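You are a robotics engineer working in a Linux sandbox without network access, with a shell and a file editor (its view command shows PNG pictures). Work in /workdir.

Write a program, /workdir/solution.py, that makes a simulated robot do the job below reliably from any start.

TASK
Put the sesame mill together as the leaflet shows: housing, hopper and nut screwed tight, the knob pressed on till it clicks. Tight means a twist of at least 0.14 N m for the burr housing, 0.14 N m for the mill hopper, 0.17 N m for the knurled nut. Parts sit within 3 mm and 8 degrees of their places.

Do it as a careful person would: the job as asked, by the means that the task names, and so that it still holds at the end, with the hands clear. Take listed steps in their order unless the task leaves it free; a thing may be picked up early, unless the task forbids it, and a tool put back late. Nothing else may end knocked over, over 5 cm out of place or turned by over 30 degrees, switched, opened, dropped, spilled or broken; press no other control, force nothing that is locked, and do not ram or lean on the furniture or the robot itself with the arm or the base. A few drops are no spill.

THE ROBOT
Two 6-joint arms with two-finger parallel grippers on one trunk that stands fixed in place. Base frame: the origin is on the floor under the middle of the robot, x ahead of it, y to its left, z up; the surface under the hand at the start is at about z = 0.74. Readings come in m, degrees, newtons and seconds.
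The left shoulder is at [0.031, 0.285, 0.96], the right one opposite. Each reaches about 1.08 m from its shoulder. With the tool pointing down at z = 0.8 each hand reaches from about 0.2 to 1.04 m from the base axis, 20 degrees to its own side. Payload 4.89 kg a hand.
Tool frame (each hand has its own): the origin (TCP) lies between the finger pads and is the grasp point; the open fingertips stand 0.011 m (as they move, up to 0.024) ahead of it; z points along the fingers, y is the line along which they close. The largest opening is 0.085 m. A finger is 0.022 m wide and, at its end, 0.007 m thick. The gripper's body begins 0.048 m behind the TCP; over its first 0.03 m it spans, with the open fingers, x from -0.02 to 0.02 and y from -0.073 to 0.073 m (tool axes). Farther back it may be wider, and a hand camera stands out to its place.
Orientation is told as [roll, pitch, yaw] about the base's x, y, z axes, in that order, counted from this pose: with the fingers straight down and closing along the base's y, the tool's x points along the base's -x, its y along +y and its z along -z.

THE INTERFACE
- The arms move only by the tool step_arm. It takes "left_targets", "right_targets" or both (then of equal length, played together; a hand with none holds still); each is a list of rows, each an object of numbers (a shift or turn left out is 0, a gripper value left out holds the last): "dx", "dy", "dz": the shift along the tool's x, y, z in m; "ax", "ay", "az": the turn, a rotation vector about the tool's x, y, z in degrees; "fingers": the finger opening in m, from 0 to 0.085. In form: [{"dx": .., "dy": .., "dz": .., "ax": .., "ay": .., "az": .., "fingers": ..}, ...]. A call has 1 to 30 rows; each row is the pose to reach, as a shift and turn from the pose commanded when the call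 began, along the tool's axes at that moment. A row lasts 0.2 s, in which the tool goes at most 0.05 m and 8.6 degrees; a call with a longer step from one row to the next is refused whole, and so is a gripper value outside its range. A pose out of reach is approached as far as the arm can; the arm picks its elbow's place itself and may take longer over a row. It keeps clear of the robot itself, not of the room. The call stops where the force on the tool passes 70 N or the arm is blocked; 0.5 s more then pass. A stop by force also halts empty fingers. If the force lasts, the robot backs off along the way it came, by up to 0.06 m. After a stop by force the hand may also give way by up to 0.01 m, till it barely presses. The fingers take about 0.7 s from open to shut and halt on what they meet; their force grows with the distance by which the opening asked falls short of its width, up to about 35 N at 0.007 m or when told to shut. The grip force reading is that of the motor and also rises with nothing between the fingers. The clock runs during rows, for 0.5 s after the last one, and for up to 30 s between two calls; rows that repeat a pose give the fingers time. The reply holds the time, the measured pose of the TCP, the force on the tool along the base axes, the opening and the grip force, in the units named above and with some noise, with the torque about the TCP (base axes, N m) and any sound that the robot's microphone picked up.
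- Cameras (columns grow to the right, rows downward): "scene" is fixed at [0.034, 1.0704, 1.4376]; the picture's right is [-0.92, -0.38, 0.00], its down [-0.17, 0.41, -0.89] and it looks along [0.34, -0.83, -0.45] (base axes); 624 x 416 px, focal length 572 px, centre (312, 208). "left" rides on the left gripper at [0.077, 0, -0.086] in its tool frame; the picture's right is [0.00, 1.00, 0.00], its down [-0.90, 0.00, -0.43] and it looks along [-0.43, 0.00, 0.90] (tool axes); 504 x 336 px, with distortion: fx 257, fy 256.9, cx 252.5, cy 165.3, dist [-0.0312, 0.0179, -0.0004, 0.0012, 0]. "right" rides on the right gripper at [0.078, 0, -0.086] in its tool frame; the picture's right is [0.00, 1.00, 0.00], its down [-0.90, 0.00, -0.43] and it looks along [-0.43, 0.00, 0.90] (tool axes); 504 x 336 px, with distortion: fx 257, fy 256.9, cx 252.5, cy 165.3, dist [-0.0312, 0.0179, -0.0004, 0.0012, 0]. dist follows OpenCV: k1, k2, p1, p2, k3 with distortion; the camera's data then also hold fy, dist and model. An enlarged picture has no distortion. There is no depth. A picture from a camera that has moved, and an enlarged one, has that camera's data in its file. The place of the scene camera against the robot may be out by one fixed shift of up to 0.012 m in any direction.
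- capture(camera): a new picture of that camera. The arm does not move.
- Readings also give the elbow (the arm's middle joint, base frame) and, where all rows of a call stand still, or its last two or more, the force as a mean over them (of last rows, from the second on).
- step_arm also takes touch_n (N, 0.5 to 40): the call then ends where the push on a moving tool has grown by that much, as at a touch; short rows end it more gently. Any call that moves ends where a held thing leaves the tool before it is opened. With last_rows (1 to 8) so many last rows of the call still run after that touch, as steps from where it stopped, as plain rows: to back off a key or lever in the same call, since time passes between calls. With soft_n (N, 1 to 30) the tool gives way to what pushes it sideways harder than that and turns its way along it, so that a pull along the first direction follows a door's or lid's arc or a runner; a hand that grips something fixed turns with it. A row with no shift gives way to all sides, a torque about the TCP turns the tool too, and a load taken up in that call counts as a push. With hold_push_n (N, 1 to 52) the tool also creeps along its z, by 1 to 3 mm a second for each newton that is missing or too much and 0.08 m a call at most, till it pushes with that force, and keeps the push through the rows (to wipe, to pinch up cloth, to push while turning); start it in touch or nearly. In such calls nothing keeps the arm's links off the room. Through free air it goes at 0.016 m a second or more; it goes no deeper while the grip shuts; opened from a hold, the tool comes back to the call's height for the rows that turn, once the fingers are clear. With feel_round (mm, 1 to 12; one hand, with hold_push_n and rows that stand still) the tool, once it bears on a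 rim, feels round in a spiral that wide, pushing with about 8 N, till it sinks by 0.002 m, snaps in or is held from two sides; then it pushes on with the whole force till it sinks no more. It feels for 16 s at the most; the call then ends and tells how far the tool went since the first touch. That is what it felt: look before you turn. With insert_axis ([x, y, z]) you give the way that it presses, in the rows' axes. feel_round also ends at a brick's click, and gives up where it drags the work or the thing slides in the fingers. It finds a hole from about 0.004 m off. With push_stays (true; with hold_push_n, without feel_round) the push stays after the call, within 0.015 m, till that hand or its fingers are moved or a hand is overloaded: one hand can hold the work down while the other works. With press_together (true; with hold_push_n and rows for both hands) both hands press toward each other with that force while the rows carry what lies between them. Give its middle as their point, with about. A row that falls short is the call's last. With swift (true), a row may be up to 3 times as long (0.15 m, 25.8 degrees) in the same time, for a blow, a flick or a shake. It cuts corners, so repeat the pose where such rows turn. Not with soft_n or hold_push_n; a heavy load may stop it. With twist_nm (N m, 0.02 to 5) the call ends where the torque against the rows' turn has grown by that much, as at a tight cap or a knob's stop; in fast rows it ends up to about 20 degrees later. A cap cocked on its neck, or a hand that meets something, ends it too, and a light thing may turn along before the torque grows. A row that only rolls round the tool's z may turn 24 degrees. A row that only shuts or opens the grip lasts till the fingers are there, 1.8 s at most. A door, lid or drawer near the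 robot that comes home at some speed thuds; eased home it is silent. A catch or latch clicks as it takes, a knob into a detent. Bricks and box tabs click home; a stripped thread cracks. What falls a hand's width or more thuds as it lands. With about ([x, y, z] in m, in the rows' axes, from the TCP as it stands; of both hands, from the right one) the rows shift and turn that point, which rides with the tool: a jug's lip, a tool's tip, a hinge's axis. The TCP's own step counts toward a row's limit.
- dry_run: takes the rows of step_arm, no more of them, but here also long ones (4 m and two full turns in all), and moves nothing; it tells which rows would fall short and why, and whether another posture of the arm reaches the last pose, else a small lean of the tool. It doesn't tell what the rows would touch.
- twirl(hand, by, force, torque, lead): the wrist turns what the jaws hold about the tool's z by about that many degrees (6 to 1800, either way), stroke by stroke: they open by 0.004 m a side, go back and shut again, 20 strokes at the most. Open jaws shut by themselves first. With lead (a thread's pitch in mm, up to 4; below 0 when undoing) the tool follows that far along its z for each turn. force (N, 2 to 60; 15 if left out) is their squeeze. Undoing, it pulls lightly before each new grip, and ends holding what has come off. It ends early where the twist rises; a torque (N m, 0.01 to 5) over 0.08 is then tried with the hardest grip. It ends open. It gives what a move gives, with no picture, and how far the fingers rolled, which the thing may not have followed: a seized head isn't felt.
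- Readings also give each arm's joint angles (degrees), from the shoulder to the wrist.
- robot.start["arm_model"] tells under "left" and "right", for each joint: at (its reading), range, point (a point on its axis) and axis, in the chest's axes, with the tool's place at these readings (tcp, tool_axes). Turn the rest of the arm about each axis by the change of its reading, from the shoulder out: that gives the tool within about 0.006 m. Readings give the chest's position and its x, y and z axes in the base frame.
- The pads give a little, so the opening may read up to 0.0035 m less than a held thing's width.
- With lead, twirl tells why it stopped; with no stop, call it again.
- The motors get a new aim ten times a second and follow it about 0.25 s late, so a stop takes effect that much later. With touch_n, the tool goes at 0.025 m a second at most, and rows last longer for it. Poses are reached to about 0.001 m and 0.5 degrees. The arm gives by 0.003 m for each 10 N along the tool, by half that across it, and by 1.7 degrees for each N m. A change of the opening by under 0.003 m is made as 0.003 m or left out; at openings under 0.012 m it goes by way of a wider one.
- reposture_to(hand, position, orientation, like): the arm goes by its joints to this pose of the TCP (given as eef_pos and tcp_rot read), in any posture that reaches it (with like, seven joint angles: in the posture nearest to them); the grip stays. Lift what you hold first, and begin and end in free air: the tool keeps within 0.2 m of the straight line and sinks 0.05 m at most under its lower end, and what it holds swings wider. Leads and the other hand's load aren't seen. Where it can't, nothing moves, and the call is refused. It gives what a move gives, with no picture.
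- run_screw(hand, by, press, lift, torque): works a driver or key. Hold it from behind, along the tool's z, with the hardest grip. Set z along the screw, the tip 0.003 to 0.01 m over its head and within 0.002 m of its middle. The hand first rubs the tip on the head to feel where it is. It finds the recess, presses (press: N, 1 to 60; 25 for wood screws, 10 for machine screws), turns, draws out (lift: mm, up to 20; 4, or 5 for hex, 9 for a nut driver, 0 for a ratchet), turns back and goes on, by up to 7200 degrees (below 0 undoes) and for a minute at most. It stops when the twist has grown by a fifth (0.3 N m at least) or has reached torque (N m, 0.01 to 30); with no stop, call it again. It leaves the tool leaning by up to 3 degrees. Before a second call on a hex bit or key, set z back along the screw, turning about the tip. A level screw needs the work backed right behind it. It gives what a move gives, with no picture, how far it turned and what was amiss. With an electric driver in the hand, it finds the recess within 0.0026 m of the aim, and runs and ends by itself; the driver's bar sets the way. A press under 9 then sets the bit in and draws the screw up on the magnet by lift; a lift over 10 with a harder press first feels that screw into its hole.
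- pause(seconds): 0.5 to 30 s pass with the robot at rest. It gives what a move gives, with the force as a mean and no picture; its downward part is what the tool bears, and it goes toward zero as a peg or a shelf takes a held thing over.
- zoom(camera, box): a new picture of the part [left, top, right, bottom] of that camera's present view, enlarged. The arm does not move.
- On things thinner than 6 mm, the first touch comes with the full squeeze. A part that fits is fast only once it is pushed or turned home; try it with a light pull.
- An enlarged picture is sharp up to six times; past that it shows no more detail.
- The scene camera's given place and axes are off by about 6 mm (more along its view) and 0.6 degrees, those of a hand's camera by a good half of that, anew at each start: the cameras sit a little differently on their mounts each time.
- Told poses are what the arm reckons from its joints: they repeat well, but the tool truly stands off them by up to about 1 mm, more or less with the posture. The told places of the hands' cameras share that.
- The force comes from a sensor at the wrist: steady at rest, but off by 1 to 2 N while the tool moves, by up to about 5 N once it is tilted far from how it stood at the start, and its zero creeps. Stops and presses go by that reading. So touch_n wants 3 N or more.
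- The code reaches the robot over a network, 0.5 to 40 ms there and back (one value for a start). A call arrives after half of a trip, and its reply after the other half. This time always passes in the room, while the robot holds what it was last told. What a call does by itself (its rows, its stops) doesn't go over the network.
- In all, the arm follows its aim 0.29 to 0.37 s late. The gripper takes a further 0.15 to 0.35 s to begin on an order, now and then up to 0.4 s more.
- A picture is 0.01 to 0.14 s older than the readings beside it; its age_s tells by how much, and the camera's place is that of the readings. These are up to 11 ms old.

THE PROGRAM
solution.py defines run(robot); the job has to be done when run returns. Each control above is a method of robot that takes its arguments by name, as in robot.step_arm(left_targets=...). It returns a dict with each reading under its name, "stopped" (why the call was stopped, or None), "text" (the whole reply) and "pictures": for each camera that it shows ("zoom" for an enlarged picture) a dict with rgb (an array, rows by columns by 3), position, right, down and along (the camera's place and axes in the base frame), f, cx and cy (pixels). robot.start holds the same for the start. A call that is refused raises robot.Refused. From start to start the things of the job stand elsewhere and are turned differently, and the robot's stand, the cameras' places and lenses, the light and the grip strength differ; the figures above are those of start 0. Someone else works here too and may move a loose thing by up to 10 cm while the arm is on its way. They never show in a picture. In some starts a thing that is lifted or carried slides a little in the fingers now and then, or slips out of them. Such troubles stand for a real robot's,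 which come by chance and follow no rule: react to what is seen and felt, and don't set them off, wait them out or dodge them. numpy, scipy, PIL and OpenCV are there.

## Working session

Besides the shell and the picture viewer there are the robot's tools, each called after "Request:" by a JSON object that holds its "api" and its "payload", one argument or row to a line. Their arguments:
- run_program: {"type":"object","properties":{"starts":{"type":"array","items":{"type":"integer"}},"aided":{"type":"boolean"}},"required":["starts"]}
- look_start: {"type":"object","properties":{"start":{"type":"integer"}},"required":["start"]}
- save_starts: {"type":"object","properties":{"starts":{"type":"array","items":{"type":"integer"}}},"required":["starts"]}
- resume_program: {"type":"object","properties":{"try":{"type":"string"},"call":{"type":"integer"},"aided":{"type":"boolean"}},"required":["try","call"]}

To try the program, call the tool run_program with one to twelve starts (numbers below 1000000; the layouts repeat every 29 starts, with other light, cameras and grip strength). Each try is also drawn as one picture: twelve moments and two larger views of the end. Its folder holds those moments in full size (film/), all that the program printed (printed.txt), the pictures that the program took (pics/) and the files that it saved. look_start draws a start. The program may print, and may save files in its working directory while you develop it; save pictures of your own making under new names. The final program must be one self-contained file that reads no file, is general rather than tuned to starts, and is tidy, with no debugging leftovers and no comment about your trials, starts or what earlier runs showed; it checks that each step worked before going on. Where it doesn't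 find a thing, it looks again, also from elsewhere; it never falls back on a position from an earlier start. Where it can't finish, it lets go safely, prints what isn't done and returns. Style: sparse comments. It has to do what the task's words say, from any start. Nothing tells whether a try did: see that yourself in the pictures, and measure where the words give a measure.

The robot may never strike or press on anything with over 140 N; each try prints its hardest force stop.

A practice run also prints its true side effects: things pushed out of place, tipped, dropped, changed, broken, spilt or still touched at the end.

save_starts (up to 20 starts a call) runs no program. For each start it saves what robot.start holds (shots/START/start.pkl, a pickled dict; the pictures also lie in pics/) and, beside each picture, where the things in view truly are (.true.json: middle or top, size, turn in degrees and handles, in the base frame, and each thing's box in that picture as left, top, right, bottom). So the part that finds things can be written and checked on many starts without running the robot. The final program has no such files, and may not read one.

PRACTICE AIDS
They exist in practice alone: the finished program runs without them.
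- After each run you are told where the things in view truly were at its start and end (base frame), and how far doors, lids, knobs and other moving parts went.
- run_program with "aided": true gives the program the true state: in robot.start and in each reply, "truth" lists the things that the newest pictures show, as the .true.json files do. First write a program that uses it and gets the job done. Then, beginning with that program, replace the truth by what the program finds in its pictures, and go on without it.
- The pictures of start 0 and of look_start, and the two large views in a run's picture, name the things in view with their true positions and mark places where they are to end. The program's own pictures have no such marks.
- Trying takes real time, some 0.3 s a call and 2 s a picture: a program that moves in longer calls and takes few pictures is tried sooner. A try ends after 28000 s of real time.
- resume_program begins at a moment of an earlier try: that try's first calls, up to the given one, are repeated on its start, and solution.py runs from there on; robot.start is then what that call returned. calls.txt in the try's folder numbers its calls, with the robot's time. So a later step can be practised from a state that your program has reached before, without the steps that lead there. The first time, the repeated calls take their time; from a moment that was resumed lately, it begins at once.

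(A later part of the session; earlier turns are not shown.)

```bash
cd /workdir && wc -l src/*.py && cat src/job.py
```

```text
  110 src/dev.py
   28 src/devmove.py
  137 src/hand.py
  627 src/job.py
  143 src/kin.py
  120 src/scene.py
  276 src/search.py
  150 src/shapes.py
   93 src/survey.py
  154 src/vision.py
 1838 total


ORDER = ['housing', 'shaft', 'cone', 'ring', 'sleeve', 'hopper', 'lid', 'crank', 'nut', 'knob']
# width, height of the fingertips over the part's foot (mm), directions in which the jaws may close
ROUND = range(0, 360, 15)
GRIPS = {
    'cup': (59, 24, ROUND), 'housing': (58, 11, ROUND), 'shaft': (7, 72, range(0, 360, 60)), 'cone': (18, 15, range(0, 360, 60)), 'ring': (40.8, 18, ROUND),
    'sleeve': (15, 25, ROUND), 'hopper': (58, 30, ROUND), 'lid': (58, 8.5, ROUND), 'crank': (19, 3, (90,)),
    'nut': (24, 3.5, ROUND), 'knob': (24, 12, ROUND)}
# height of each part's foot in the finished mill (mm)
SEATS = {'cup': 0, 'housing': 38.2, 'shaft': 39.2, 'cone': 53, 'ring': 52.4, 'sleeve': 77.8, 'hopper': 60.6, 'lid': 103.7, 'crank': 123.4,
         'nut': 135.2, 'knob': 127}
# pitch, and height over the seat at which the thread begins (mm)
THREADS = {'housing': (3, 4.6), 'hopper': (3, 4.6), 'nut': (1, 6.6)}
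# the part that a keyed part has to be turned to, and the angle between the ways it fits
MATES = {'cone': ('shaft', 60), 'crank': ('shaft', 60), 'ring': ('housing', 180)}
# the block, peg and rests on which parts are kept: middle in the part's frame, half sizes
STANDS = {'shaft': ((0, 0, 0.005), (0.018, 0.006)), 'cone': ((0, 0, 0.007), (0.004, 0.007)), 'crank': ((0.034, 0, -0.005), (0.04, 0.019, 0.005))}
# for standing a part up: the hand's angle to the part's axis, and its roll
SLANTS = (58, 180), (54, 180), (50, 180), (25, 0), (30, 0), (35, 0)


def level_frame(T):
    """The pose of a lying part, turned about its axis till its x points down."""
    return pose(T[:3, 3], posture(tilt_of(T), np.degrees(np.arctan2(T[1, 2], T[0, 2]))))


def width_of(name):
    return GRIPS[name][0] * MM


def span_of(name, T):
    """The most that may come between the jaws; a lying part is gripped wherever it can be."""
    return 2 * np.hypot(*points_of(name, np.eye(4))[:, :2].T).max() if lies(T) and name != 'crank' else width_of(name)


class Handling(Search):
    """Picking parts up and setting them down."""

    def __init__(self, robot):
        super().__init__(robot)
        self.origins = {}
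        self.blocked = []

    def merit(self, hand, G, opening, name):
        """How freely the open hand comes in to a part; below 0 where it does not."""
        poses, balls = [G, backed(G, 0.02), backed(G, 0.05)], hull(opening)
        floor, side = (self.room(hand, poses, balls, solids) / MM for solids in (self.floors(), self.things(name)))
        tried = sum(np.linalg.norm(G[:3, 3] - B[:3, 3]) < 0.01 and abs(G[:3, 1] @ B[:3, 1]) > 0.8 for B in self.blocked)
        slack = min(hand.links.slack(T) for T in poses)
        ease = min(floor, side) if min(floor, side) < 0.5 else 2 * min(floor, 3) + min(side, 8) + min(slack, 20) / 5
        return ease - 12 * tried - 3 * np.clip(8 - slack, 0, 6)

    def grasps(self, name, slant=0):
        _, height, directions = GRIPS[name]
        fingertips = self.parts[name] @ pose((0, 0, height * MM + 0.011 * abs(np.sin(np.radians(slant)))))
        return [backed(fingertips @ pose(axes=facing(direction - 90, slant)), tip(width_of(name))) for direction in directions]

    def choose(self, hand, name, grasps, fade=0.0):
        """The best of the grasps, each of which counts less than the one before by fade: its merit, its pose and the opening to come in with."""
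        span = span_of(name, self.parts[name])
        return best_of((self.merit(hand, G, span + spare, name) * (0.9 + spare * 6) - angle(G[:3, 0], DOWN[:, 0]) / 180 - fade * k, G, span + spare)
                       for k, G in enumerate(grasps) for spare in (0.018, 0.01))

    def depth(self, name, held, opening):
        """How far the hand backs off till its fingertips are clear of the part."""
        return tip(opening) - points_of(name, held)[:, 2].min() + 0.009

    def take(self, hand, name, G, opening):
        self.blocked.append(G)
        self.upset.add(name)
        above = backed(G, self.depth(name, inv(G) @ self.parts[name], opening))
        self.travel(hand, above, opening)
        hand.settle(above)
        hand.follow([G], touch_n=4, rest=1)
        if np.linalg.norm(hand.now[:3, 3] - G[:3, 3]) < 0.002:
            hand.settle(G)
            hand.grip(0)
        print('[%d] gripped' % COUNT[0], name, hand.opening, 'merit %.1f' % (self.merit(hand, G, opening, name) + 12), ptxt(hand.now @ pose(axes=DOWN)))  # DEV
        if not width_of(name) - 0.003 < hand.opening < span_of(name, self.parts[name]) + 0.003:
            hand.grip(max(opening, hand.opening + 0.008))
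            hand.follow([above], pace=0.5)
            raise Failure(f'the {name} was not gripped')
        self.blocked.pop()
        hand.part, hand.held, hand.width = name, inv(hand.now) @ self.parts.pop(name), hand.opening
        hand.follow([shifted(hand.aim, UP * 0.025)], pace=0.5, rest=1)

    def let_go(self, hand):
        hand.ease()
        name, hand.part = hand.part, None
        self.parts[name] = hand.load
        hand.grip(hand.width + 0.012)
        hand.aim = hand.now
        hand.follow([backed(hand.aim, self.depth(name, hand.held, hand.opening))], pace=0.5)

    def inspect(self, hand):
        """Whether the part shows in the fingers; measures how it sits there, as it may have slid down or swung round the grip."""
        shape, before = SHAPES[hand.part], hand.held
        shot = hand.shoot(middle_of(hand.part, hand.load), shape.reach + 0.008)
        axes, down = shot.tool[:3, :3], -shot.tool[2, :3] * [1, 0, 1]
        grip = apply(inv(before), UP * (tip(hand.opening) - 0.006))
        lopsided = hand.part == 'crank' or angle(before[:3, 2], -UP) > 10
        slips = (shot.tool @ shifted(before @ pose(grip, spin(before[1, :3], swing)) @ pose(-grip), down * drop * MM)
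                 for drop in (-3, 0, 2, 4, 7, 10) for swing in ((-8, 0, 8) if lopsided else (0,)))
        tried = sorted(slips, key=lambda T: -match(shape, T, [shot], True, blur=4))
        poses = [fit(shape, T, [shot], [0.4, 0.5, 1, 0.5, 4 if lopsided else 0.5, 3], True, frame=axes, pivot=grip) for T in tried[:6]]
        poses.append(fit(shape, shot.tool @ before, [shot], [0.06, 0.3, 0.06, 0.1, 0.1, 2], True, frame=axes))

        def merit(T):
            moved = (apply(inv(shot.tool) @ T, grip * lopsided) - apply(before, grip * lopsided)) / MM
            drop, swing = max(moved @ down, 0), angle(T[:3, 2] @ axes, before[:3, 2])
            return match(shape, T, [shot], True) - 0.01 * (drop + swing) - 0.04 * np.linalg.norm(moved - drop * down)

        T = max(poses, key=merit)
        quality = match(shape, T, [shot], True)
        note('held', hand.part, [shot], T, '%s match %.2f %s -> %s kept %.2f' % ('kept' if np.linalg.norm((inv(shot.tool) @ T - before)[[0, 2], 3]) < 0.0015 else 'SLID', quality, ptxt(pose(axes=DOWN) @ hand.held), ptxt(pose(axes=DOWN) @ inv(shot.tool) @ T), match(shape, poses[-1], [shot], True)))  # DEV
        if quality > 0.25:
            hand.held = inv(shot.tool) @ T
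        return quality > 0.25

    def set_down(self, hand, rest):
        """Lowers the held part to a resting pose and lets go."""
        self.travel(hand, shifted(rest @ inv(hand.held), UP * 0.02))
        self.inspect(hand)
        goal = rest @ inv(hand.held)
        hand.follow([shifted(goal, UP * 0.015)], rest=1)
        hand.follow([shifted(goal, -UP * 0.003)], touch_n=3)
        self.let_go(hand)

    def regrip(self, hand, foot, middle, yaw):
        """Takes a new grip at that yaw on the part whose foot is there, going by way of the middle yaw."""
        name = hand.part
        hand.ease()
        hand.grip(width_of(name) + 0.01)
        hand.aim = hand.now
        place = foot + UP * (GRIPS[name][1] * MM + tip(width_of(name)))
        hand.follow([pose(place, facing(a)) for a in np.linspace(middle + wrap(hand.yaw - middle), yaw, 3)], rest=1)
        hand.grip(0)
        hand.held = inv(hand.now) @ pose(foot)
        if abs(hand.opening - width_of(name)) > 0.004:
            raise Failure(f'the grip on the {name} was lost')

    def free_spots(self, hand, name):
        """Level places near a part, well inside the table, with room to take it from above; the nearest first."""
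        radius, middle = SHAPES[name].radius, middle_of(name, self.parts[name])
        spots = []
        for far in (0, 0.03, 0.06, 0.09, 0.13):
            for spot in (middle + spin(UP, heading) @ [far, 0, 0] for heading in range(0, 360 if far else 1, 30)):
                levels = self.levels(spot, radius + 0.01)
                spot = np.r_[spot[:2], levels[0]]
                gap = min(solid.distance(spot[None] + UP * 0.01)[0] for solid in self.things(name)) - radius
                inside = self.on_table(spot, 0.05 + radius)
                if len(levels) == 1 and hand.links.slack(pose(spot + UP * 0.03, DOWN)) > 6 and (inside or not far):
                    spots.append((far + 4 * max(0.03 - gap, 0) + 0.07 * (not inside), spot))
        return [spot for _, spot in sorted(spots, key=lambda entry: entry[0])]

    def side_grasps(self, name, frame, slant, flip):
        """Grasps across a part that come in along the frame's x, at that angle to its axis, and reach past the axis; the deepest first."""
        height, (sine, cosine) = SHAPES[name].height, posture(slant, 0)[[0, 2], 2]
        along = 0.011 * sine + max(height / 2 - 0.009, 0.011 if name == 'cone' else 0.0025)
        axes = facing(0, slant) @ spin(UP, flip)
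        return [frame @ backed(pose((past * MM - 0.011 * abs(cosine), 0, along if slant < 110 else height - along), axes), tip(span_of(name, frame)))
                for past in (12, 9.5, 8, 6.5, 5, 4, 3, 2.3)]

    def plan(self, hand, name, frame, kinds, rests):
        """The best pair of a grasp and a resting pose for the frame: its merit, the grasp, the opening and the part's pose."""
        plans, T = [(-np.inf, None, None, None)], self.parts[name]
        for ease, G, opening in (self.choose(hand, name, grasps, 0.5 * lies(T)) for grasps in kinds):
            for k, rest in enumerate(rests if ease > -6 else []):
                P = rest @ inv(frame) @ G
                merit = min(ease, self.merit(hand, P, span_of(name, T) + 0.012, name))
                plans.append((merit - angle(G[:3, 0], P[:3, 0]) / 200 - 1.5 * k / len(rests), G, opening, rest @ inv(frame) @ T))
        return best_of(plans)

    def lying_places(self, hand, name, spots):
        """Poses on its side from which a part can be stood up."""
        poses = [T for spot in spots for T in self.guesses(name, spot, [t for t in TILTS[name] + FALLEN.get(name, ()) if 60 < t < 105], True)]
        return [T for T in poses if self.merit(hand, self.side_grasps(name, T, *SLANTS[0])[-1], span_of(name, T) + 0.018, name) > 12]

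    def stand_up(self, hand, name):
        """Sets a part that lies, or stands awkwardly, on its foot in a free place; failing that, lays it where this can be done."""
        T, spots = self.parts[name], self.free_spots(hand, name)[:4]
        upright = [pose(spot, spin(UP, yaw)) for spot in spots for yaw in range(0, 360, 30)]
        if not lies(T):
            plan = self.plan(hand, name, T, [self.grasps(name, slant) for slant in (0, 15, -15, 30, -30)], upright)
        elif tilt_of(T) > 140:
            lying = self.lying_places(hand, name, spots[:2])
            frames = [T @ pose(axes=spin(UP, turn)) for turn in range(0, 360, 45)]
            plan = best_of(self.plan(hand, name, F, [self.side_grasps(name, F, *slant) for slant in ((130, 0), (140, 0), (130, 180))], lying)
                           for F in frames)
        else:
            # the sleeve may stand on either end
            frames = [level_frame(T), level_frame(reversed_pose(name, T))][:1 + (name == 'sleeve')]
            plan = best_of(self.plan(hand, name, F, [self.side_grasps(name, F, *slant) for slant in SLANTS], upright) for F in frames)
            if plan[0] < 0:
                kinds = [self.side_grasps(name, frames[0], tilt_of(T) + lean, flip) for lean in (0, 10, -20) for flip in (0, 180)]
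                plan = best_of([plan, self.plan(hand, name, frames[0], kinds, self.lying_places(hand, name, spots))])
        merit, G, opening, rest = plan
        if merit < -6:
            raise Failure(f'the {name} cannot be reached')
        print('stand up', merit, ptxt(G @ pose(axes=DOWN)), ptxt(rest), ptxt(rest @ inv(T) @ G @ pose(axes=DOWN)))  # DEV
        self.origins[name] = rest
        self.take(hand, name, G, opening)
        self.set_down(hand, rest)

    def tip_crank(self, hand):
        """Pushes a crank that stands on its edge over on to its underside."""
        T = self.parts['crank']
        way = -unit(T[:3, 2] * [1, 1, 0])
        fingertips = middle_of('crank', T) + UP * 0.004 - way * 0.022
        start = max((backed(pose(fingertips, facing(yaw_of(T) + turn)), tip(0)) for turn in range(0, 360, 90)),
                    key=lambda G: self.merit(hand, G, 0, 'crank'))
        self.travel(hand, backed(start, 0.03), 0)
        if not hand.follow([start], touch_n=4):
            hand.follow([shifted(start, way * 0.026)], touch_n=5)
        hand.follow([backed(hand.aim, 0.03)], pace=0.5)
        self.parts['crank'] = pose(T[:3, 3] + (way - UP) * 0.01, spin(UP, yaw_of(T)))

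    def turn_crank_over(self, hand):
        """Swings the crank over by its hub till the arm hangs down, then draws it back so that the table lifts the arm level."""
        T, steep = self.parts['crank'], pose(UP * 0.018, posture(70, 0))
        places = [pose(spot, spin(UP, yaw)) for spot in self.free_spots(hand, 'crank')[:12] for yaw in range(0, 360, 30)]
        places = [F for F in places if len(self.levels(apply(F, np.array([0.04, 0, 0])), 0.045)) == 1
                  and min(solid.distance(points_of('crank', F)).min() for solid in self.things('crank')) > 0.02]
        kinds = [self.side_grasps('crank', T, slant, flip)[:4] for slant in (122, 128) for flip in (0, 180)]
        merit, G, opening, rest = self.plan(hand, 'crank', T, kinds, [F @ steep for F in places])
        if merit < -6:
            raise Failure('the crank cannot be reached')
        level, end = rest @ inv(steep), rest @ inv(T) @ G
        print('turn over', merit, ptxt(G @ pose(axes=DOWN)), ptxt(level), ptxt(end @ pose(axes=DOWN)))  # DEV
        way = [shifted(end, level[:3, :3] @ [ahead, 0, up] * MM) for ahead, up in ((62, 66), (58, 52), (36, 42), (16, 27), (0, 0))]
        self.take(hand, 'crank', G, opening)
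        self.travel(hand, way[0])
        hand.follow(way[1:], pace=0.15, rest=1)
        hand.held = inv(hand.now) @ level
        self.let_go(hand)


class Job(Handling):
    """Putting the mill together on its cup."""

    def __init__(self, robot):
        super().__init__(robot)
        self.mill = ['cup']

    @property
< truncated lines 259-346 >
...sure_crank(self, hand):
        """The crank's direction, and how far it droops on the shaft."""
        shape, others = SHAPES['crank'], self.others('crank')
        shot = hand.shoot(apply(self.parts['crank'], np.array([PIN / 2, 0, 0])), 0.05)
        droops = (self.seat('crank') @ pose(axes=posture(droop, heading)) for heading in range(0, 360, 3) for droop in (0, 6))
        tried = sorted(droops, key=lambda T: -match(shape, T, [shot], True, others, 4, 260))
        poses = [fit(shape, T, [shot], [1.5, 1.5, 0.1, 0.3, 1, 3], True, others, frame=T[:3, :3]) for T in tried[:4]]
        quality, self.parts['crank'] = best_of((match(shape, T, [shot], True, others, least=260), T) for T in poses)
        note('crank', 'crank', [shot], self.parts['crank'], 'match %.2f' % quality)  # DEV

    def place_of(self, name):
        """Where the part's foot comes to rest."""
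        if name == 'knob':
            return apply(self.parts['crank'], np.array([PIN, 0, 0.0055]))
        return self.seat(name)[:3, 3]

    def over_place(self, name, T):
        return np.linalg.norm(T[:2, 3] - self.place_of(name)[:2]) < 0.012

    def goal(self, hand, yaw):
        """The tool's pose at about that yaw with the held part in its place."""
        return pose(self.place_of(hand.part), spin(UP, yaw + yaw_of(pose(axes=DOWN) @ hand.held))) @ inv(hand.held)

    def tool_yaw(self, hand):
        """A yaw for the tool at which the held part fits its mate; the crank is to point to the hand that will hold it."""
        name, grip = hand.part, yaw_of(pose(axes=DOWN) @ hand.held)
        if name == 'nut':
            return yaw_of(self.parts['crank'])
        if name == 'shaft':
            return max(range(-180, 180, 30), key=lambda yaw: self.merit(hand, self.goal(hand, yaw), 0.02, name) - abs(yaw) / 60)
        wanted = wrap(self.crank_heading() - grip) if name == 'crank' else 110 if name in THREADS else 0
        if name in MATES:
            mate, period = MATES[name]
            return wanted + wrap(yaw_of(self.parts[mate]) - grip - wanted, period)
        return wanted

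    def crank_heading(self):
        side = -1 if 'nut' in self.parts and self.parts['nut'][1, 3] > 0.15 else 1
        return side * np.interp(self.axis[0], [0.66, 0.8], [95, 135])

    def sight(self, hand):
        """Brings the camera over the part's place, with the part beside it, and measures both."""
        name = hand.part
        for attempt in range(3):
            height = self.top() + points_of(name, hand.held)[:, 2].max() + 0.018
            over = pose(np.r_[self.place_of(name)[:2], height], facing(self.tool_yaw(hand)))
            views = (over @ pose(axes=spin(UP, -turn)) @ pose((-0.058, 0, 0)) for turn in (0, 60, -60, 90, -90, 120, -120, 180))
            view = next((view for view in views if self.clear(hand, view)), None)
            if view is None:
                raise Failure(f'the {hand.name} arm does not reach the mill')
            self.travel(hand, view)
            if self.measure_mill(hand):
                break
            self.find_mill(hand)
        else:
            raise Failure('the mill was not found')
        if name in ('cone', 'sleeve', 'lid', 'crank', 'nut'):
            self.measure_shaft(hand)
        if 'crank' in self.mill:
            self.measure_crank(hand)
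        if not self.inspect(hand):
            raise Failure(f'the {name} sits askew in the fingers')

    def bring(self, hand):
        """Lowers the held part on to its place, or as near as the shaft's tip lets the hand come."""
        name = hand.part
        start = THREADS[name][1] * MM if name in THREADS else 0
        for attempt in range(2):
            self.sight(hand)
            place = self.place_of(name)
            lean = self.parts['shaft'][:3, 2] * [0.1, 0.1, 0] * (name in ('cone', 'sleeve', 'lid', 'crank', 'nut')) if 'shaft' in self.mill else 0
            goal = self.goal(hand, self.tool_yaw(hand))
            entry = 0.016 if name == 'knob' else self.top() - place[2]
            palm = self.top() + 0.0015 - (goal[2, 3] + 0.048)
            above = shifted(goal, lean + UP * (entry + 0.005))
            self.travel(hand, above)
            hand.settle(above)
            path = [shifted(goal, lean + UP * (entry - 0.012))] * int(entry > 0.02)
            touched = hand.follow(path + [shifted(goal, lean * (name == 'nut') + UP * max(palm, start - 0.008))], touch_n=5, rest=1)
            left = hand.now[2, 3] - goal[2, 3]
            print('[%d] lowered' % COUNT[0], name, 'left %.1f' % (left / MM), 'palm %.1f' % (palm / MM), bool(touched), hand.force)  # DEV
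            if left < max(palm, start) + 0.0022 and (touched or palm > -0.003):
                return
            hand.follow([above], pace=0.5)
        raise Failure(f'the {name} does not go into its place')

    def look_at_seat(self, hand, name):
        """How well a part shows in or just over its place, and its pose there."""
        shape, others = SHAPES[name], self.others(name)
        seat = pose(self.place_of(name), spin(UP, yaw_of(self.parts[name])))
        shot = hand.shoot(middle_of(name, seat), 0.08 if name == 'crank' else shape.reach + 0.012)
        poses = [fit(shape, shifted(seat, UP * up * MM), [shot], [0.2, 0.2, 3, 0.3, 0.3, 3], True, others, (1, 0.6, 0.3)) for up in (0, 2, 4, 6, 8)]
        quality, T = best_of((match(shape, T, [shot], True, others), T) for T in poses)
        note('check', name, [shot], T, 'match %.2f up %.1f' % (quality, (T[2, 3] - seat[2, 3]) / MM))  # DEV
        return quality, T

    def sunk(self, name, T):
        return T[2, 3] - self.place_of(name)[2] < 0.0025

    def fell_in(self, hand, name):
        """Whether a part that slipped out has fallen into its place and needs nothing more."""
        if not self.over_place(name, hand.load):
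            return False
        self.parts[name] = pose(self.place_of(name), spin(UP, yaw_of(hand.load)))
        self.travel(hand, self.view_from_above(hand, apply(self.parts[name], UP * SHAPES[name].height), 0.19, 8))
        quality, self.parts[name] = self.look_at_seat(hand, name)
        if quality < 0.35:
            del self.parts[name]
        return quality >= 0.35 and self.sunk(name, self.parts[name]) and name not in (*THREADS, 'knob')

    def done(self, name):
        self.parts[name] = pose(self.place_of(name), spin(UP, yaw_of(self.parts[name])))
        self.mill.append(name)

    def set_in(self, name):
        hand = self.fetch(name)
        self.bring(hand)
        if name == 'crank':
            hand.follow([turned(shifted(hand.aim, UP * 0.0005), self.axis, wrap(self.crank_heading() - yaw_of(hand.load)))], pace=0.5)
        self.let_go(hand)
        if name in ('cone', 'ring'):
            quality, self.parts[name] = self.look_at_seat(hand, name)
            if quality > 0.25 and not self.sunk(name, self.parts[name]):
                raise Failure(f'the {name} has not sunk to its seat')
        self.done(name)

    def screw_on(self, name):
        """Screws housing or hopper home; the push keeps the cup from turning along."""
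        hand = self.fetch(name)
        self.bring(hand)
        snapshot(self, name + '_on')  # DEV
        self.mill.append(name)
        seat = self.parts[name] = self.seat(name)
        centre, total, tight = hand.load[:2, 3], 0, False
        while total < 900 and not tight:
            if wrap(hand.yaw + 110, 400) < 15 or hand.load[2, 3] < seat[2, 3] - 0.005:
                self.regrip(hand, np.r_[centre, max(hand.load[2, 3], seat[2, 3])], 0, 110)
            push = 10 if total < 400 else 15 if total < 600 else 19
            hand.push(push)
            stopped, gain = hand.roll(hand.yaw + 110, pace=0.7 if total < 400 else 0.38, hold_push_n=push, twist_nm=np.clip(0.18 - hand.torque[2], 0.08, 0.3))
            total += max(gain, 10)
            if stopped:
                hand.push(push)
                total += hand.roll(9, pace=0.13, hold_push_n=push, rest=1)[1]
            # fingers that have slid far down would hold the part below as well
            tight = hand.torque[2] > 0.19 and total > 490 and -0.008 < hand.load[2, 3] - seat[2, 3] < 0.003
            print('[%d] stroke' % COUNT[0], round(total), stopped, 'foot %.1f' % ((hand.load[2, 3] - self.seat(name)[2, 3]) / MM), hand.force, hand.torque, hand.opening)  # DEV
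        self.let_go(hand)
        self.parts[name] = seat
        if not tight:
            raise Failure(f'the {name} is not screwed tight')

    def screw_nut(self):
        """Screws the nut home while the other hand's fingers stand either side of the crank's arm."""
        hand = self.fetch('nut')
        helper = self.other(hand)
        self.bring(hand)
        snapshot(self, 'nut_on')  # DEV
        self.mill.append('nut')
        self.parts['nut'] = self.seat('nut')
        middle = yaw_of(self.parts['crank'])
        fork = backed(self.seat('crank', middle) @ pose((0.057, 0, 0), facing(180, 52)), 0.014)
        self.travel(helper, backed(fork, 0.05), 0.04)
        try:
            helper.follow([fork], touch_n=4)
            helper.grip(0.016)
            seat, (pitch, start), total, stopped = self.place_of('nut'), THREADS['nut'], 0, False
            first = next(a for a in range(75, 0, -5) if hand.links.slack(pose(hand.now[:3, 3], facing(middle + a))) > 6 or a == 5)
            while total < 2800 and not (stopped and total > 2400):
                if wrap(hand.yaw - middle + 75, 400) < 15:
                    self.regrip(hand, seat + UP * max(start - pitch * total / 360, 0) * MM, middle, middle + first)
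                stopped, gain = hand.roll(wrap(hand.yaw - middle) + 75, twist_nm=np.clip(0.2 - hand.torque[2], 0.1, 0.3))
                total += max(gain, 15)
                print('[%d] stroke' % COUNT[0], round(total), stopped, 'foot %.1f' % ((hand.load[2, 3] - self.seat('nut')[2, 3]) / MM), hand.force, hand.torque, hand.opening)  # DEV
            twists = []
            # the pads slip on the knurl at about twice the twist asked for; short strokes keep the nut between them
            while len(twists) < 36 and sum(twist > 0.195 for twist in twists) < 4:
                for yaw in (first, -15, first - 30):
                    self.regrip(hand, seat, middle, middle + yaw)
                    for _ in range(3):
                        hand.roll(12, pace=0.15, rest=1)
                        twists.append(hand.torque[2])
            print('[%d] twists' % COUNT[0], np.array(twists))  # DEV
            self.let_go(hand)
        finally:
            helper.grip(0.04)
            helper.follow([backed(fork, 0.05)], pace=0.5)
        self.parts['nut'] = self.seat('nut')
        self.park(helper)
        if max(twists) < 0.195:
            raise Failure('the nut is not screwed tight')

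    def press_knob(self):
        """Sets the knob on the crank's pin and presses on its top with both fingertips till it clicks."""
        hand = self.fetch('knob')
        hand.snapped = False
        self.bring(hand)
        snapshot(self, 'knob_on')  # DEV
        self.let_go(hand)
        hand.grip(0.013)
        above = pose(np.r_[self.parts['knob'][:2, 3], hand.aim[2, 3]], facing(yaw_of(self.parts['crank']) - 90 * np.sign(self.parts['crank'][1, 0])))
        hand.follow([above], rest=1)
        hand.settle(above)
        touched = hand.follow([shifted(above, -UP * 0.016)], touch_n=4)
        for force in (14, 24, 34, 44):
            if touched and not hand.snapped:
                hand.push(force, 5)
                print('[%d] press' % COUNT[0], force, hand.force, ptxt(hand.now @ pose(axes=DOWN)), hand.snapped)  # DEV
        hand.ease()
        hand.follow([above], 0.04, pace=0.5)
        if not touched:
            del self.parts['knob']
            raise Failure('the knob has fallen off its pin')
        self.mill.append('knob')
        if not hand.snapped:
            raise Failure('the knob did not click')

    def free_hands(self):
        """Puts back what is held; a part that is on the mill is only let go."""
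        for hand in self.hands:
            try:
                if hand.part in self.mill:
                    self.let_go(hand)
                elif hand.part:
                    self.set_down(hand, self.origins[hand.part])
            except Dropped as trouble:
                print(f'On the way back {trouble}.')

    def draw_near(self):
        """Brings a cup that stands at the edge of the arms' reach a little nearer."""
        if min(hand.links.slack(pose(self.axis + UP * 0.19, DOWN)) for hand in self.hands) < 15:
            self.set_down(self.fetch('cup'), shifted(self.origins['cup'], -0.04 * unit(self.origins['cup'][:3, 3] * [1, 1, 0])))
            self.parts['cup'] = pose((*self.axis[:2], self.table))

    def prepare(self):
        for attempt in range(3):
            self.find(['cup'])
            if 'cup' not in self.parts:
                break
            try:
                for hand in self.hands:
                    if not hand.misfit.any():
                        self.calibrate(hand)
                self.find(ORDER)
                return self.draw_near()
            except Failure as trouble:
                print(f'Again: {trouble}.')
                del self.parts['cup']
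        raise Failure('the cup was not found')

    def start_afresh(self):
        """Searches for all loose parts anew, as one may have been moved or taken for another."""
        loose = [name for name in ORDER if name not in self.mill]
        self.parts = {name: self.parts[name] for name in self.mill}
        self.blocked.clear()
        self.find(loose)

    def fit_part(self, name):
        step = {'housing': self.screw_on, 'hopper': self.screw_on, 'nut': lambda _: self.screw_nut(), 'knob': lambda _: self.press_knob()}.get(name, self.set_in)
        for attempt in range(8):
            try:
                return step(name)
            except Failure as trouble:
                self.upset.add(name)
                self.free_hands()
                if name in self.mill or attempt == 7:
                    raise
                if isinstance(trouble, Dropped) and self.fell_in(trouble.hand, name):
                    return self.done(name)
                print(f'Again: {trouble}.')
                if attempt in (2, 5):
                    self.start_afresh()


def run(robot):
    job = Job(robot)
    left = list(ORDER)
    left = resume(job, left)  # DEV
    try:
        job.prepare = (lambda: None) if job.boards else job.prepare  # DEV
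        job.prepare()
        del job.prepare  # DEV
        while left:
            snapshot(job, 'pre_' + left[0])  # DEV
            job.fit_part(left[0])
            left.pop(0)
        print('The mill is put together.')
    except (Failure, robot.Refused) as trouble:
        print(f'Not finished: {trouble}. Not done: {", ".join(left)}.')
    for hand in job.hands * 2:
        try:
            job.park(hand)
        except (Failure, robot.Refused) as trouble:
            print(f'Not parked: {trouble}.')
```

```bash
cd /workdir && cat src/search.py
```

```text
# the tilts at which a loose part comes to rest, the small ones on a board's edge
TILTS = {
    'cup': (0,), 'housing': (0, 11, 22), 'shaft': (0,), 'cone': (0,), 'ring': (0, 12, 24), 'sleeve': (0, 90), 'hopper': (0, 11, 22),
    'lid': (0, 11, 22), 'crank': (0,), 'nut': (0,), 'knob': (0, 56, 83)}
# the further ones after a fall
FALLEN = {
    'housing': (90, 116, 180), 'shaft': (92,), 'cone': (99, 180), 'ring': (90, 180), 'hopper': (90, 180), 'lid': (90, 180),
    'crank': (-10, 8, 90, 184), 'nut': (90, 117, 180), 'knob': (125, 180)}

# how far ahead the rows of survey poses begin, and how far aside they run
SURVEYS = (0, 0.27), (0.06, 0.42), (0.03, 0.2)
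# yaw, pitch, distance and angle above the picture's middle; the first six within reach are used
CALIBRATION_VIEWS = ((0, 28, 0.25, 10), (0, 0, 0.2, 22), (-90, 0, 0.205, 0), (-90, 0, 0.2, 22), (90, 0, 0.205, 0), (90, 0, 0.2, 22),
                     (0, 15, 0.2, 22), (45, 20, 0.22, 15), (-45, 20, 0.22, 15), (0, 10, 0.22, 0), (-60, 20, 0.24, 0), (60, 20, 0.24, 0))


def middle_of(name, T):
    return apply(T, SHAPES[name].middle)


def reversed_pose(name, T):
    return T @ pose(UP * SHAPES[name].height, DOWN)


def lies(T):
    return tilt_of(T) > 40


def best_of(scored):
    return max(scored, key=lambda entry: entry[0])


class Search(Scene):
    """Finding and measuring the parts with the hands' cameras."""

    def __init__(self, robot):
        super().__init__(robot)
        self.upset = set()
        self.front = None
        self.mistakes = []

    def calibrate(self, hand):
        """Learns how the camera sits on its mount from views of the cup's mouth. The first hand gives the table's height, the second adopts it."""
        cup = SHAPES['cup']
        mouth = loop(20.98, 46) * ([MM] * 3 + [1] * 3)
        seen = []
        self.park(self.other(hand))
        for yaw, pitch, distance, above in CALIBRATION_VIEWS:
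            top = apply(self.parts['cup'], UP * cup.height)
            view = hand.viewpoint(top, facing(yaw, pitch), distance, above)
            if len(seen) == 6 or not self.clear(hand, view):
                continue
            self.travel(hand, view)
            shot = hand.shoot(top, 0.04 if seen else 0.055)
            starts = (shifted(self.parts['cup'], unit(shot.eye - top) * nearer * MM) for nearer in range(-15, 16, 5))
            poses = (fit(cup, slide(cup, T, [shot], 0.022, 0.001)[1], [shot], [3, 3, 3, 0.5, 0.5, 1]) for T in starts)
            quality, T = best_of((match(cup, T, [shot]), T) for T in poses)
            note('calibrate', 'cup', [shot], T, 'match %.2f' % quality, quality > 0.5)  # DEV
            if quality < 0.35:
                raise Failure('the cup is not where it was')
            if not seen:
                self.parts['cup'] = pose((*T[:2, 3], self.table))
            points = apply(T, mouth[:, :3])
            _, pixels, normals = shot.traced(points[shot.shows(points)], mouth[shot.shows(points), 3:])
            offsets, clear = shot.edge_offsets(pixels, normals, 2.5)
            seen.append((shot, (pixels + normals * offsets[:, None])[clear > 0.3]))

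        def gaps(x):
            hand.misfit = x[:6] * MM
            found = [x[:6] * 0.03, [0.1 * (x[8] - top[2] / MM)]]
            for shot, pixels in seen:
                shot.camera = hand.camera(shot.tool)
                found.append(np.linalg.norm(shot.on_level(pixels, x[8] * MM)[:, :2] / MM - x[6:8], axis=1) - 20.98)
            return np.concatenate(found)

        best = least_squares(gaps, np.r_[hand.misfit, top] / MM, loss='soft_l1', f_scale=0.15)
        print('calibrate', hand.name, len(seen), best.x.round(2), round(np.percentile(abs(gaps(best.x)), 90), 3))  # DEV
        if np.percentile(abs(gaps(best.x)), 90) > 0.6 or len(seen) < 4:
            hand.misfit = np.zeros(6)
            raise Failure(f'the views of the {hand.name} camera do not agree')
        foot = best.x[6:] * MM - UP * cup.height
        if self.other(hand).misfit.any():
            hand.sag = foot[2] - self.table
            hand.now, hand.aim = (shifted(T, -UP * hand.sag) for T in (hand.now, hand.aim))
        else:
            self.table = foot[2]
        self.parts['cup'] = pose((*foot[:2], self.table))

    def survey(self, ahead, aside):
        """Wide shots from high up, in rows that end well short of the wall behind the leaflet."""
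        farthest = max(self.parts['cup'][0, 3] + 0.2 if 'cup' in self.parts else 0, 0.62)
        shots = []
        for hand in sorted(self.hands, key=lambda hand: hand.side * hand.aim[1, 3]):
            for x in np.arange(0.27 + ahead, min(farthest, 0.85), 0.14)[::-1 if hand.aim[0, 3] > 0.45 else 1]:
                view = pose((x, hand.side * aside, self.table + 0.32), DOWN)
                if self.clear(hand, view):
                    self.travel(hand, view)
                    shots.append(hand.shoot())
        note('survey', '', shots, None, quiet=True)  # DEV
        return Chart(shots, self.table)

    def furnish(self, chart):
        """Takes the boards, the middle of the table's front edge, the leaflet and the wall from the chart."""
        self.boards = [(*B[:2, 3], yaw_of(B)) for B in map(chart.board, (1, -1))]
        x, y, _ = np.transpose(self.boards)
        self.front = np.array([chart.front_edge(x.min(), y.mean()), y.mean()])
        edge = shifted(chart.leaflet(self.parts['cup'][:3, 3]), UP * self.table)
        self.fixtures = [Solid(edge @ pose(axes=posture(36, 0)) @ pose((0.1, 0, 0.165)), 0.1, 0.21, 0.165),
                         Solid(pose((edge[0, 3] + 1.27, 0, 1)), 1, 3, 3)]
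        print('boards', np.round(self.boards, 3).tolist(), 'leaflet', ptxt(edge), 'front', self.front)  # DEV

    def on_table(self, points, margin=0.0):
        return (abs(points[..., :2] - self.front - [TABLE[0], 0]) < np.array(TABLE) - margin).all(-1)

    def searchable(self, chart):
        if not self.boards:
            return np.ones(chart.corners.shape, bool)
        leaflet = self.fixtures[0].distance(chart.cells.reshape(-1, 3) + UP * 0.05).reshape(chart.corners.shape) < 0.03
        return self.on_table(chart.cells) & ~leaflet

    def tilts(self, name):
        return [TILTS[name]] + [(tilt,) for tilt in FALLEN.get(name, ()) if name in self.upset]

    def guesses(self, name, middle, tilts, rough=False):
        """Poses in which a loose part may rest with its middle over that point."""
        shape, found = SHAPES[name], []
        r, z = (shape.section - [0, shape.height / 2]).T
        for tilt in tilts:
            leaning = 0 < abs(tilt) < 60
            if leaning and rough:
                continue
            levels = [self.table] if leaning and name != 'crank' else self.levels(middle, 0 if rough else 0.03)
            step = 360 if tilt in (0, 180) else 6 if name == 'shaft' else 30 if tilt < 40 or rough and name != 'sleeve' else 15
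            if name == 'shaft' and tilt == 0:
                levels = [level for level in levels if level > self.table]
            if name == 'crank':
                step, levels = 10 if rough else 5, [self.table + 0.019] * (tilt != 90) + levels * (not rough or name in self.upset)
            height = (r * np.sin(np.radians(tilt)) - z * np.cos(np.radians(tilt))).max()
            rolls = (-87, 87) if name == 'crank' and tilt == 90 else (0,)
            found += [pose((*middle[:2], level + height), posture(tilt, heading) @ spin(UP, roll)) @ pose(-shape.middle)
                      for level in levels for heading in range(0, 360, step) for roll in rolls]
        return found

    def near(self, name, point):
        return [(SHAPES[other], T) for other, T in self.parts.items() if other != name and np.linalg.norm(T[:2, 3] - point[:2]) < 0.09]

    def candidates(self, name, shot, middle, radius, step, count):
        """The poses round a point that suit an enlarged picture best."""
        shape, keyed, others = SHAPES[name], name == 'crank', self.near(name, middle)
        found = []
        for tilts in self.tilts(name):
            tried = sorted((slide(shape, T, [shot], radius, step, keyed, others) for T in self.guesses(name, middle, tilts)), key=lambda t: -t[0])
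            found += [fit(shape, T, [shot], [3, 3, 3, 6, 6, 6], keyed, others) for _, T in tried[:count]]
        return found

    def taken(self, name, T):
        """Whether a known part is in the way of this pose."""
        points = points_of(name, T)
        return any(solid.distance(points).min() < -0.003 for other, at in self.parts.items() for solid in solids_of(other, at))

    def trust(self, name, T):
        """0 for a pose that the part cannot have; less than 1 where it was looked for in vain."""
        middle = middle_of(name, T)
        if self.taken(name, T) or self.boards and not self.on_table(middle, -0.005):
            return 0.0
        return 0.85 ** sum(name == other and np.linalg.norm(middle - place) < 0.015 for other, place in self.mistakes)

    def leads(self, chart, names):
        """Likely poses of the parts in the wide shots, the likeliest first."""
        found = []
        for spot in chart.spots(self.searchable(chart), 60):
            shots = chart.nearest(spot)
            for name in names * bool(shots):
                shape = SHAPES[name]
                radius = max(0.014 + 0.7 * shape.radius, 0.02)
                poses = self.guesses(name, spot, sum(self.tilts(name), ()), True)
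                # a lying shaft stands out by its collar
                poses = [T @ pose((0, 0, 0.04)) if name == 'shaft' and lies(T) else T for T in poses]
                tried = [slide(shape, T, shots, radius, 0.002, name == 'crank') for T in poses]
                found += [(value * likeness(name, T, shots), name, T) for value, T in sorted(tried, key=lambda t: -t[0])[:1]]
        return [lead for lead in sorted(found, key=lambda lead: -lead[0]) if lead[0] > 0.08]

    def glance(self, chart, point, names):
        """Enlarges a place from two survey poses; returns the merit and pose of each of the parts if it were there."""
        wide = chart.nearest(point)
        hand = self.left if wide[0].tool[1, 3] > 0 else self.right
        shots = []
        for view in [shot.tool for shot in chart.nearest(point, None) if shot.tool[1, 3] * hand.side > 0][:2]:
            self.travel(hand, view)
            shots.append(hand.shoot(point, 0.07 if {'shaft', 'crank'} & set(names) else 0.05))
        found = []
        for name in names:
            shape, keyed, others = SHAPES[name], name == 'crank', self.near(name, point)
            poses = (fit(shape, T, shots, [3, 3, 5, 6, 6, 6], keyed, others) for T in self.candidates(name, shots[0], point, 0.018, 0.0015, 3))
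            found.append(best_of([(0, None)] + [(match(shape, T, shots, keyed, others) * np.sqrt(likeness(name, T, wide)) * self.trust(name, T), T)
                                                for T in poses]))
        k = max(range(len(names)), key=lambda k: found[k][0])  # DEV
        note('glance', names[k], shots, found[k][1], ' '.join('%s %.2f' % (n, f[0]) for n, f in sorted(zip(names, found), key=lambda e: -e[1][0])[:3]) + ' @%.4f,%.4f,%.4f' % tuple(point))  # DEV
        return found

    def assign(self, names, glances, least):
        """Gives each part the place that suits it, at most one part to a place; returns their merits."""
        merits = np.array([[merit for merit, _ in found] for found in glances])
        given = {}
        for name in names:
            self.parts.pop(name, None)
        for row, column in zip(*linear_sum_assignment(merits * (merits > least), maximize=True)):
            merit, T = glances[row][column]
            if merit > least:
                given[names[column]] = merit
                self.parts[names[column]] = pose((*T[:2, 3], self.table)) if names[column] == 'cup' else T
        return given

    def find(self, names):
        """Searches the table for those of the parts whose places are not known, if need be again from elsewhere."""
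        for attempt, least in enumerate((0.4, 0.37, 0.33)):
            missing = [name for name in names if name not in self.parts]
            if not missing:
                return
            chart = self.survey(*SURVEYS[(attempt + len(self.mistakes) // 2) % 3])
            if 'cup' in self.parts and not self.boards:
                self.furnish(chart)
            points, glances, unsure = [], [], missing
            for value, name, T in self.leads(chart, missing):
                if not unsure or len(points) > len(missing) + 8:
                    break
                point = middle_of(name, T)
                fresh = all(np.linalg.norm(point - before) > 0.012 for before in points) and self.trust(name, T)
                if fresh and (name in unsure or value > 0.45) and chart.nearest(point):
                    points.append(point)
                    glances.append(self.glance(chart, point, missing))
                    merits = self.assign(missing, glances, least)
                    unsure = [name for name in missing if merits.get(name, 0) < 0.5]

    def view_from_above(self, hand, point, distance, above=18):
        views = (hand.viewpoint(point, facing(yaw * hand.side, pitch), distance + more, above)
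                 for more in (0, 0.04, 0.1) for pitch in (0, 15, -15) for yaw in (0, 45, -45, 90, -90, 135, -135))
        for view in views:
            if self.clear(hand, view):
                return view
        raise Failure(f'the {hand.name} arm cannot look there')

    def locate(self, hand, name):
        """Measures a part from two sides of the place where it was last seen."""
        shape, before, keyed = SHAPES[name], self.parts[name], name == 'crank'
        middle, others = middle_of(name, before), self.near(name, before[:3, 3])
        top, tall = middle + UP * shape.height / 2 * abs(before[2, 2]), name == 'shaft' and not lies(before)
        self.travel(hand, self.view_from_above(hand, top, 0.165))
        shots = [hand.shoot(top, 0.024) if tall else hand.shoot(middle, 0.06 if keyed else shape.reach + 0.012)]
        poses = self.candidates(name, shots[0], middle, 0.012, 0.0008, 8)
        if not poses:
            del self.parts[name]
            raise Failure(f'the {name} is not where it was')
        self.travel(hand, self.view_from_above(hand, middle, 0.19 + tall * shape.height / 2, -3))
        shots.append(hand.shoot(middle, 0.06 if keyed else shape.reach + 0.008))
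        poses += [reversed_pose(name, T) for T in poses if 60 < tilt_of(T) < 120 and name not in ('sleeve', 'crank')][:4]
        poses = [fit(shape, T, shots, [3, 3, 5, 6, 6, 6], keyed, others) for T in poses + [before]]
        # where the two ends look alike, the part is taken to lie as before
        T = max(poses, key=lambda T: match(shape, T, shots, keyed, others) - 0.03 * (tilt_of(T) > 140) + 0.02 * T[:3, 2] @ before[:3, 2])
        free = T  # DEV
        if tilt_of(T) < 6.5:
            foot = middle_of(name, T) - shape.middle
            starts = [pose((*foot[:2], z), spin(UP, yaw_of(T))) for z in [foot[2], *self.levels(foot, 0.03)] if abs(z - foot[2]) < 0.005]
            poses = [fit(shape, start, shots, [2, 2, 1, 0.01, 0.01, 1], keyed, others) for start in starts]
            T = max(poses, key=lambda T: match(shape, T, shots, keyed, others))
        if shape.period:
            T = fit(shape, find_key(shape, T, shots, others), shots, [1, 1, 1, 0.01, 0.01, 3], True, others, (0.7, 0.4, 0.3), T[:3, :3])
        quality = [match(shape, T, [shot], True, others) for shot in shots]
        note('locate', name, shots, T, 'match %.2f %.2f free %s' % (*quality, ptxt(free)))  # DEV
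        self.parts[name] = T
        if min(quality) < 0.3 or np.mean(quality) < (0.36 if name in self.upset else 0.42):
            del self.parts[name]
            self.mistakes.append((name, middle))
            raise Failure(f'the {name} is not where it was')
```

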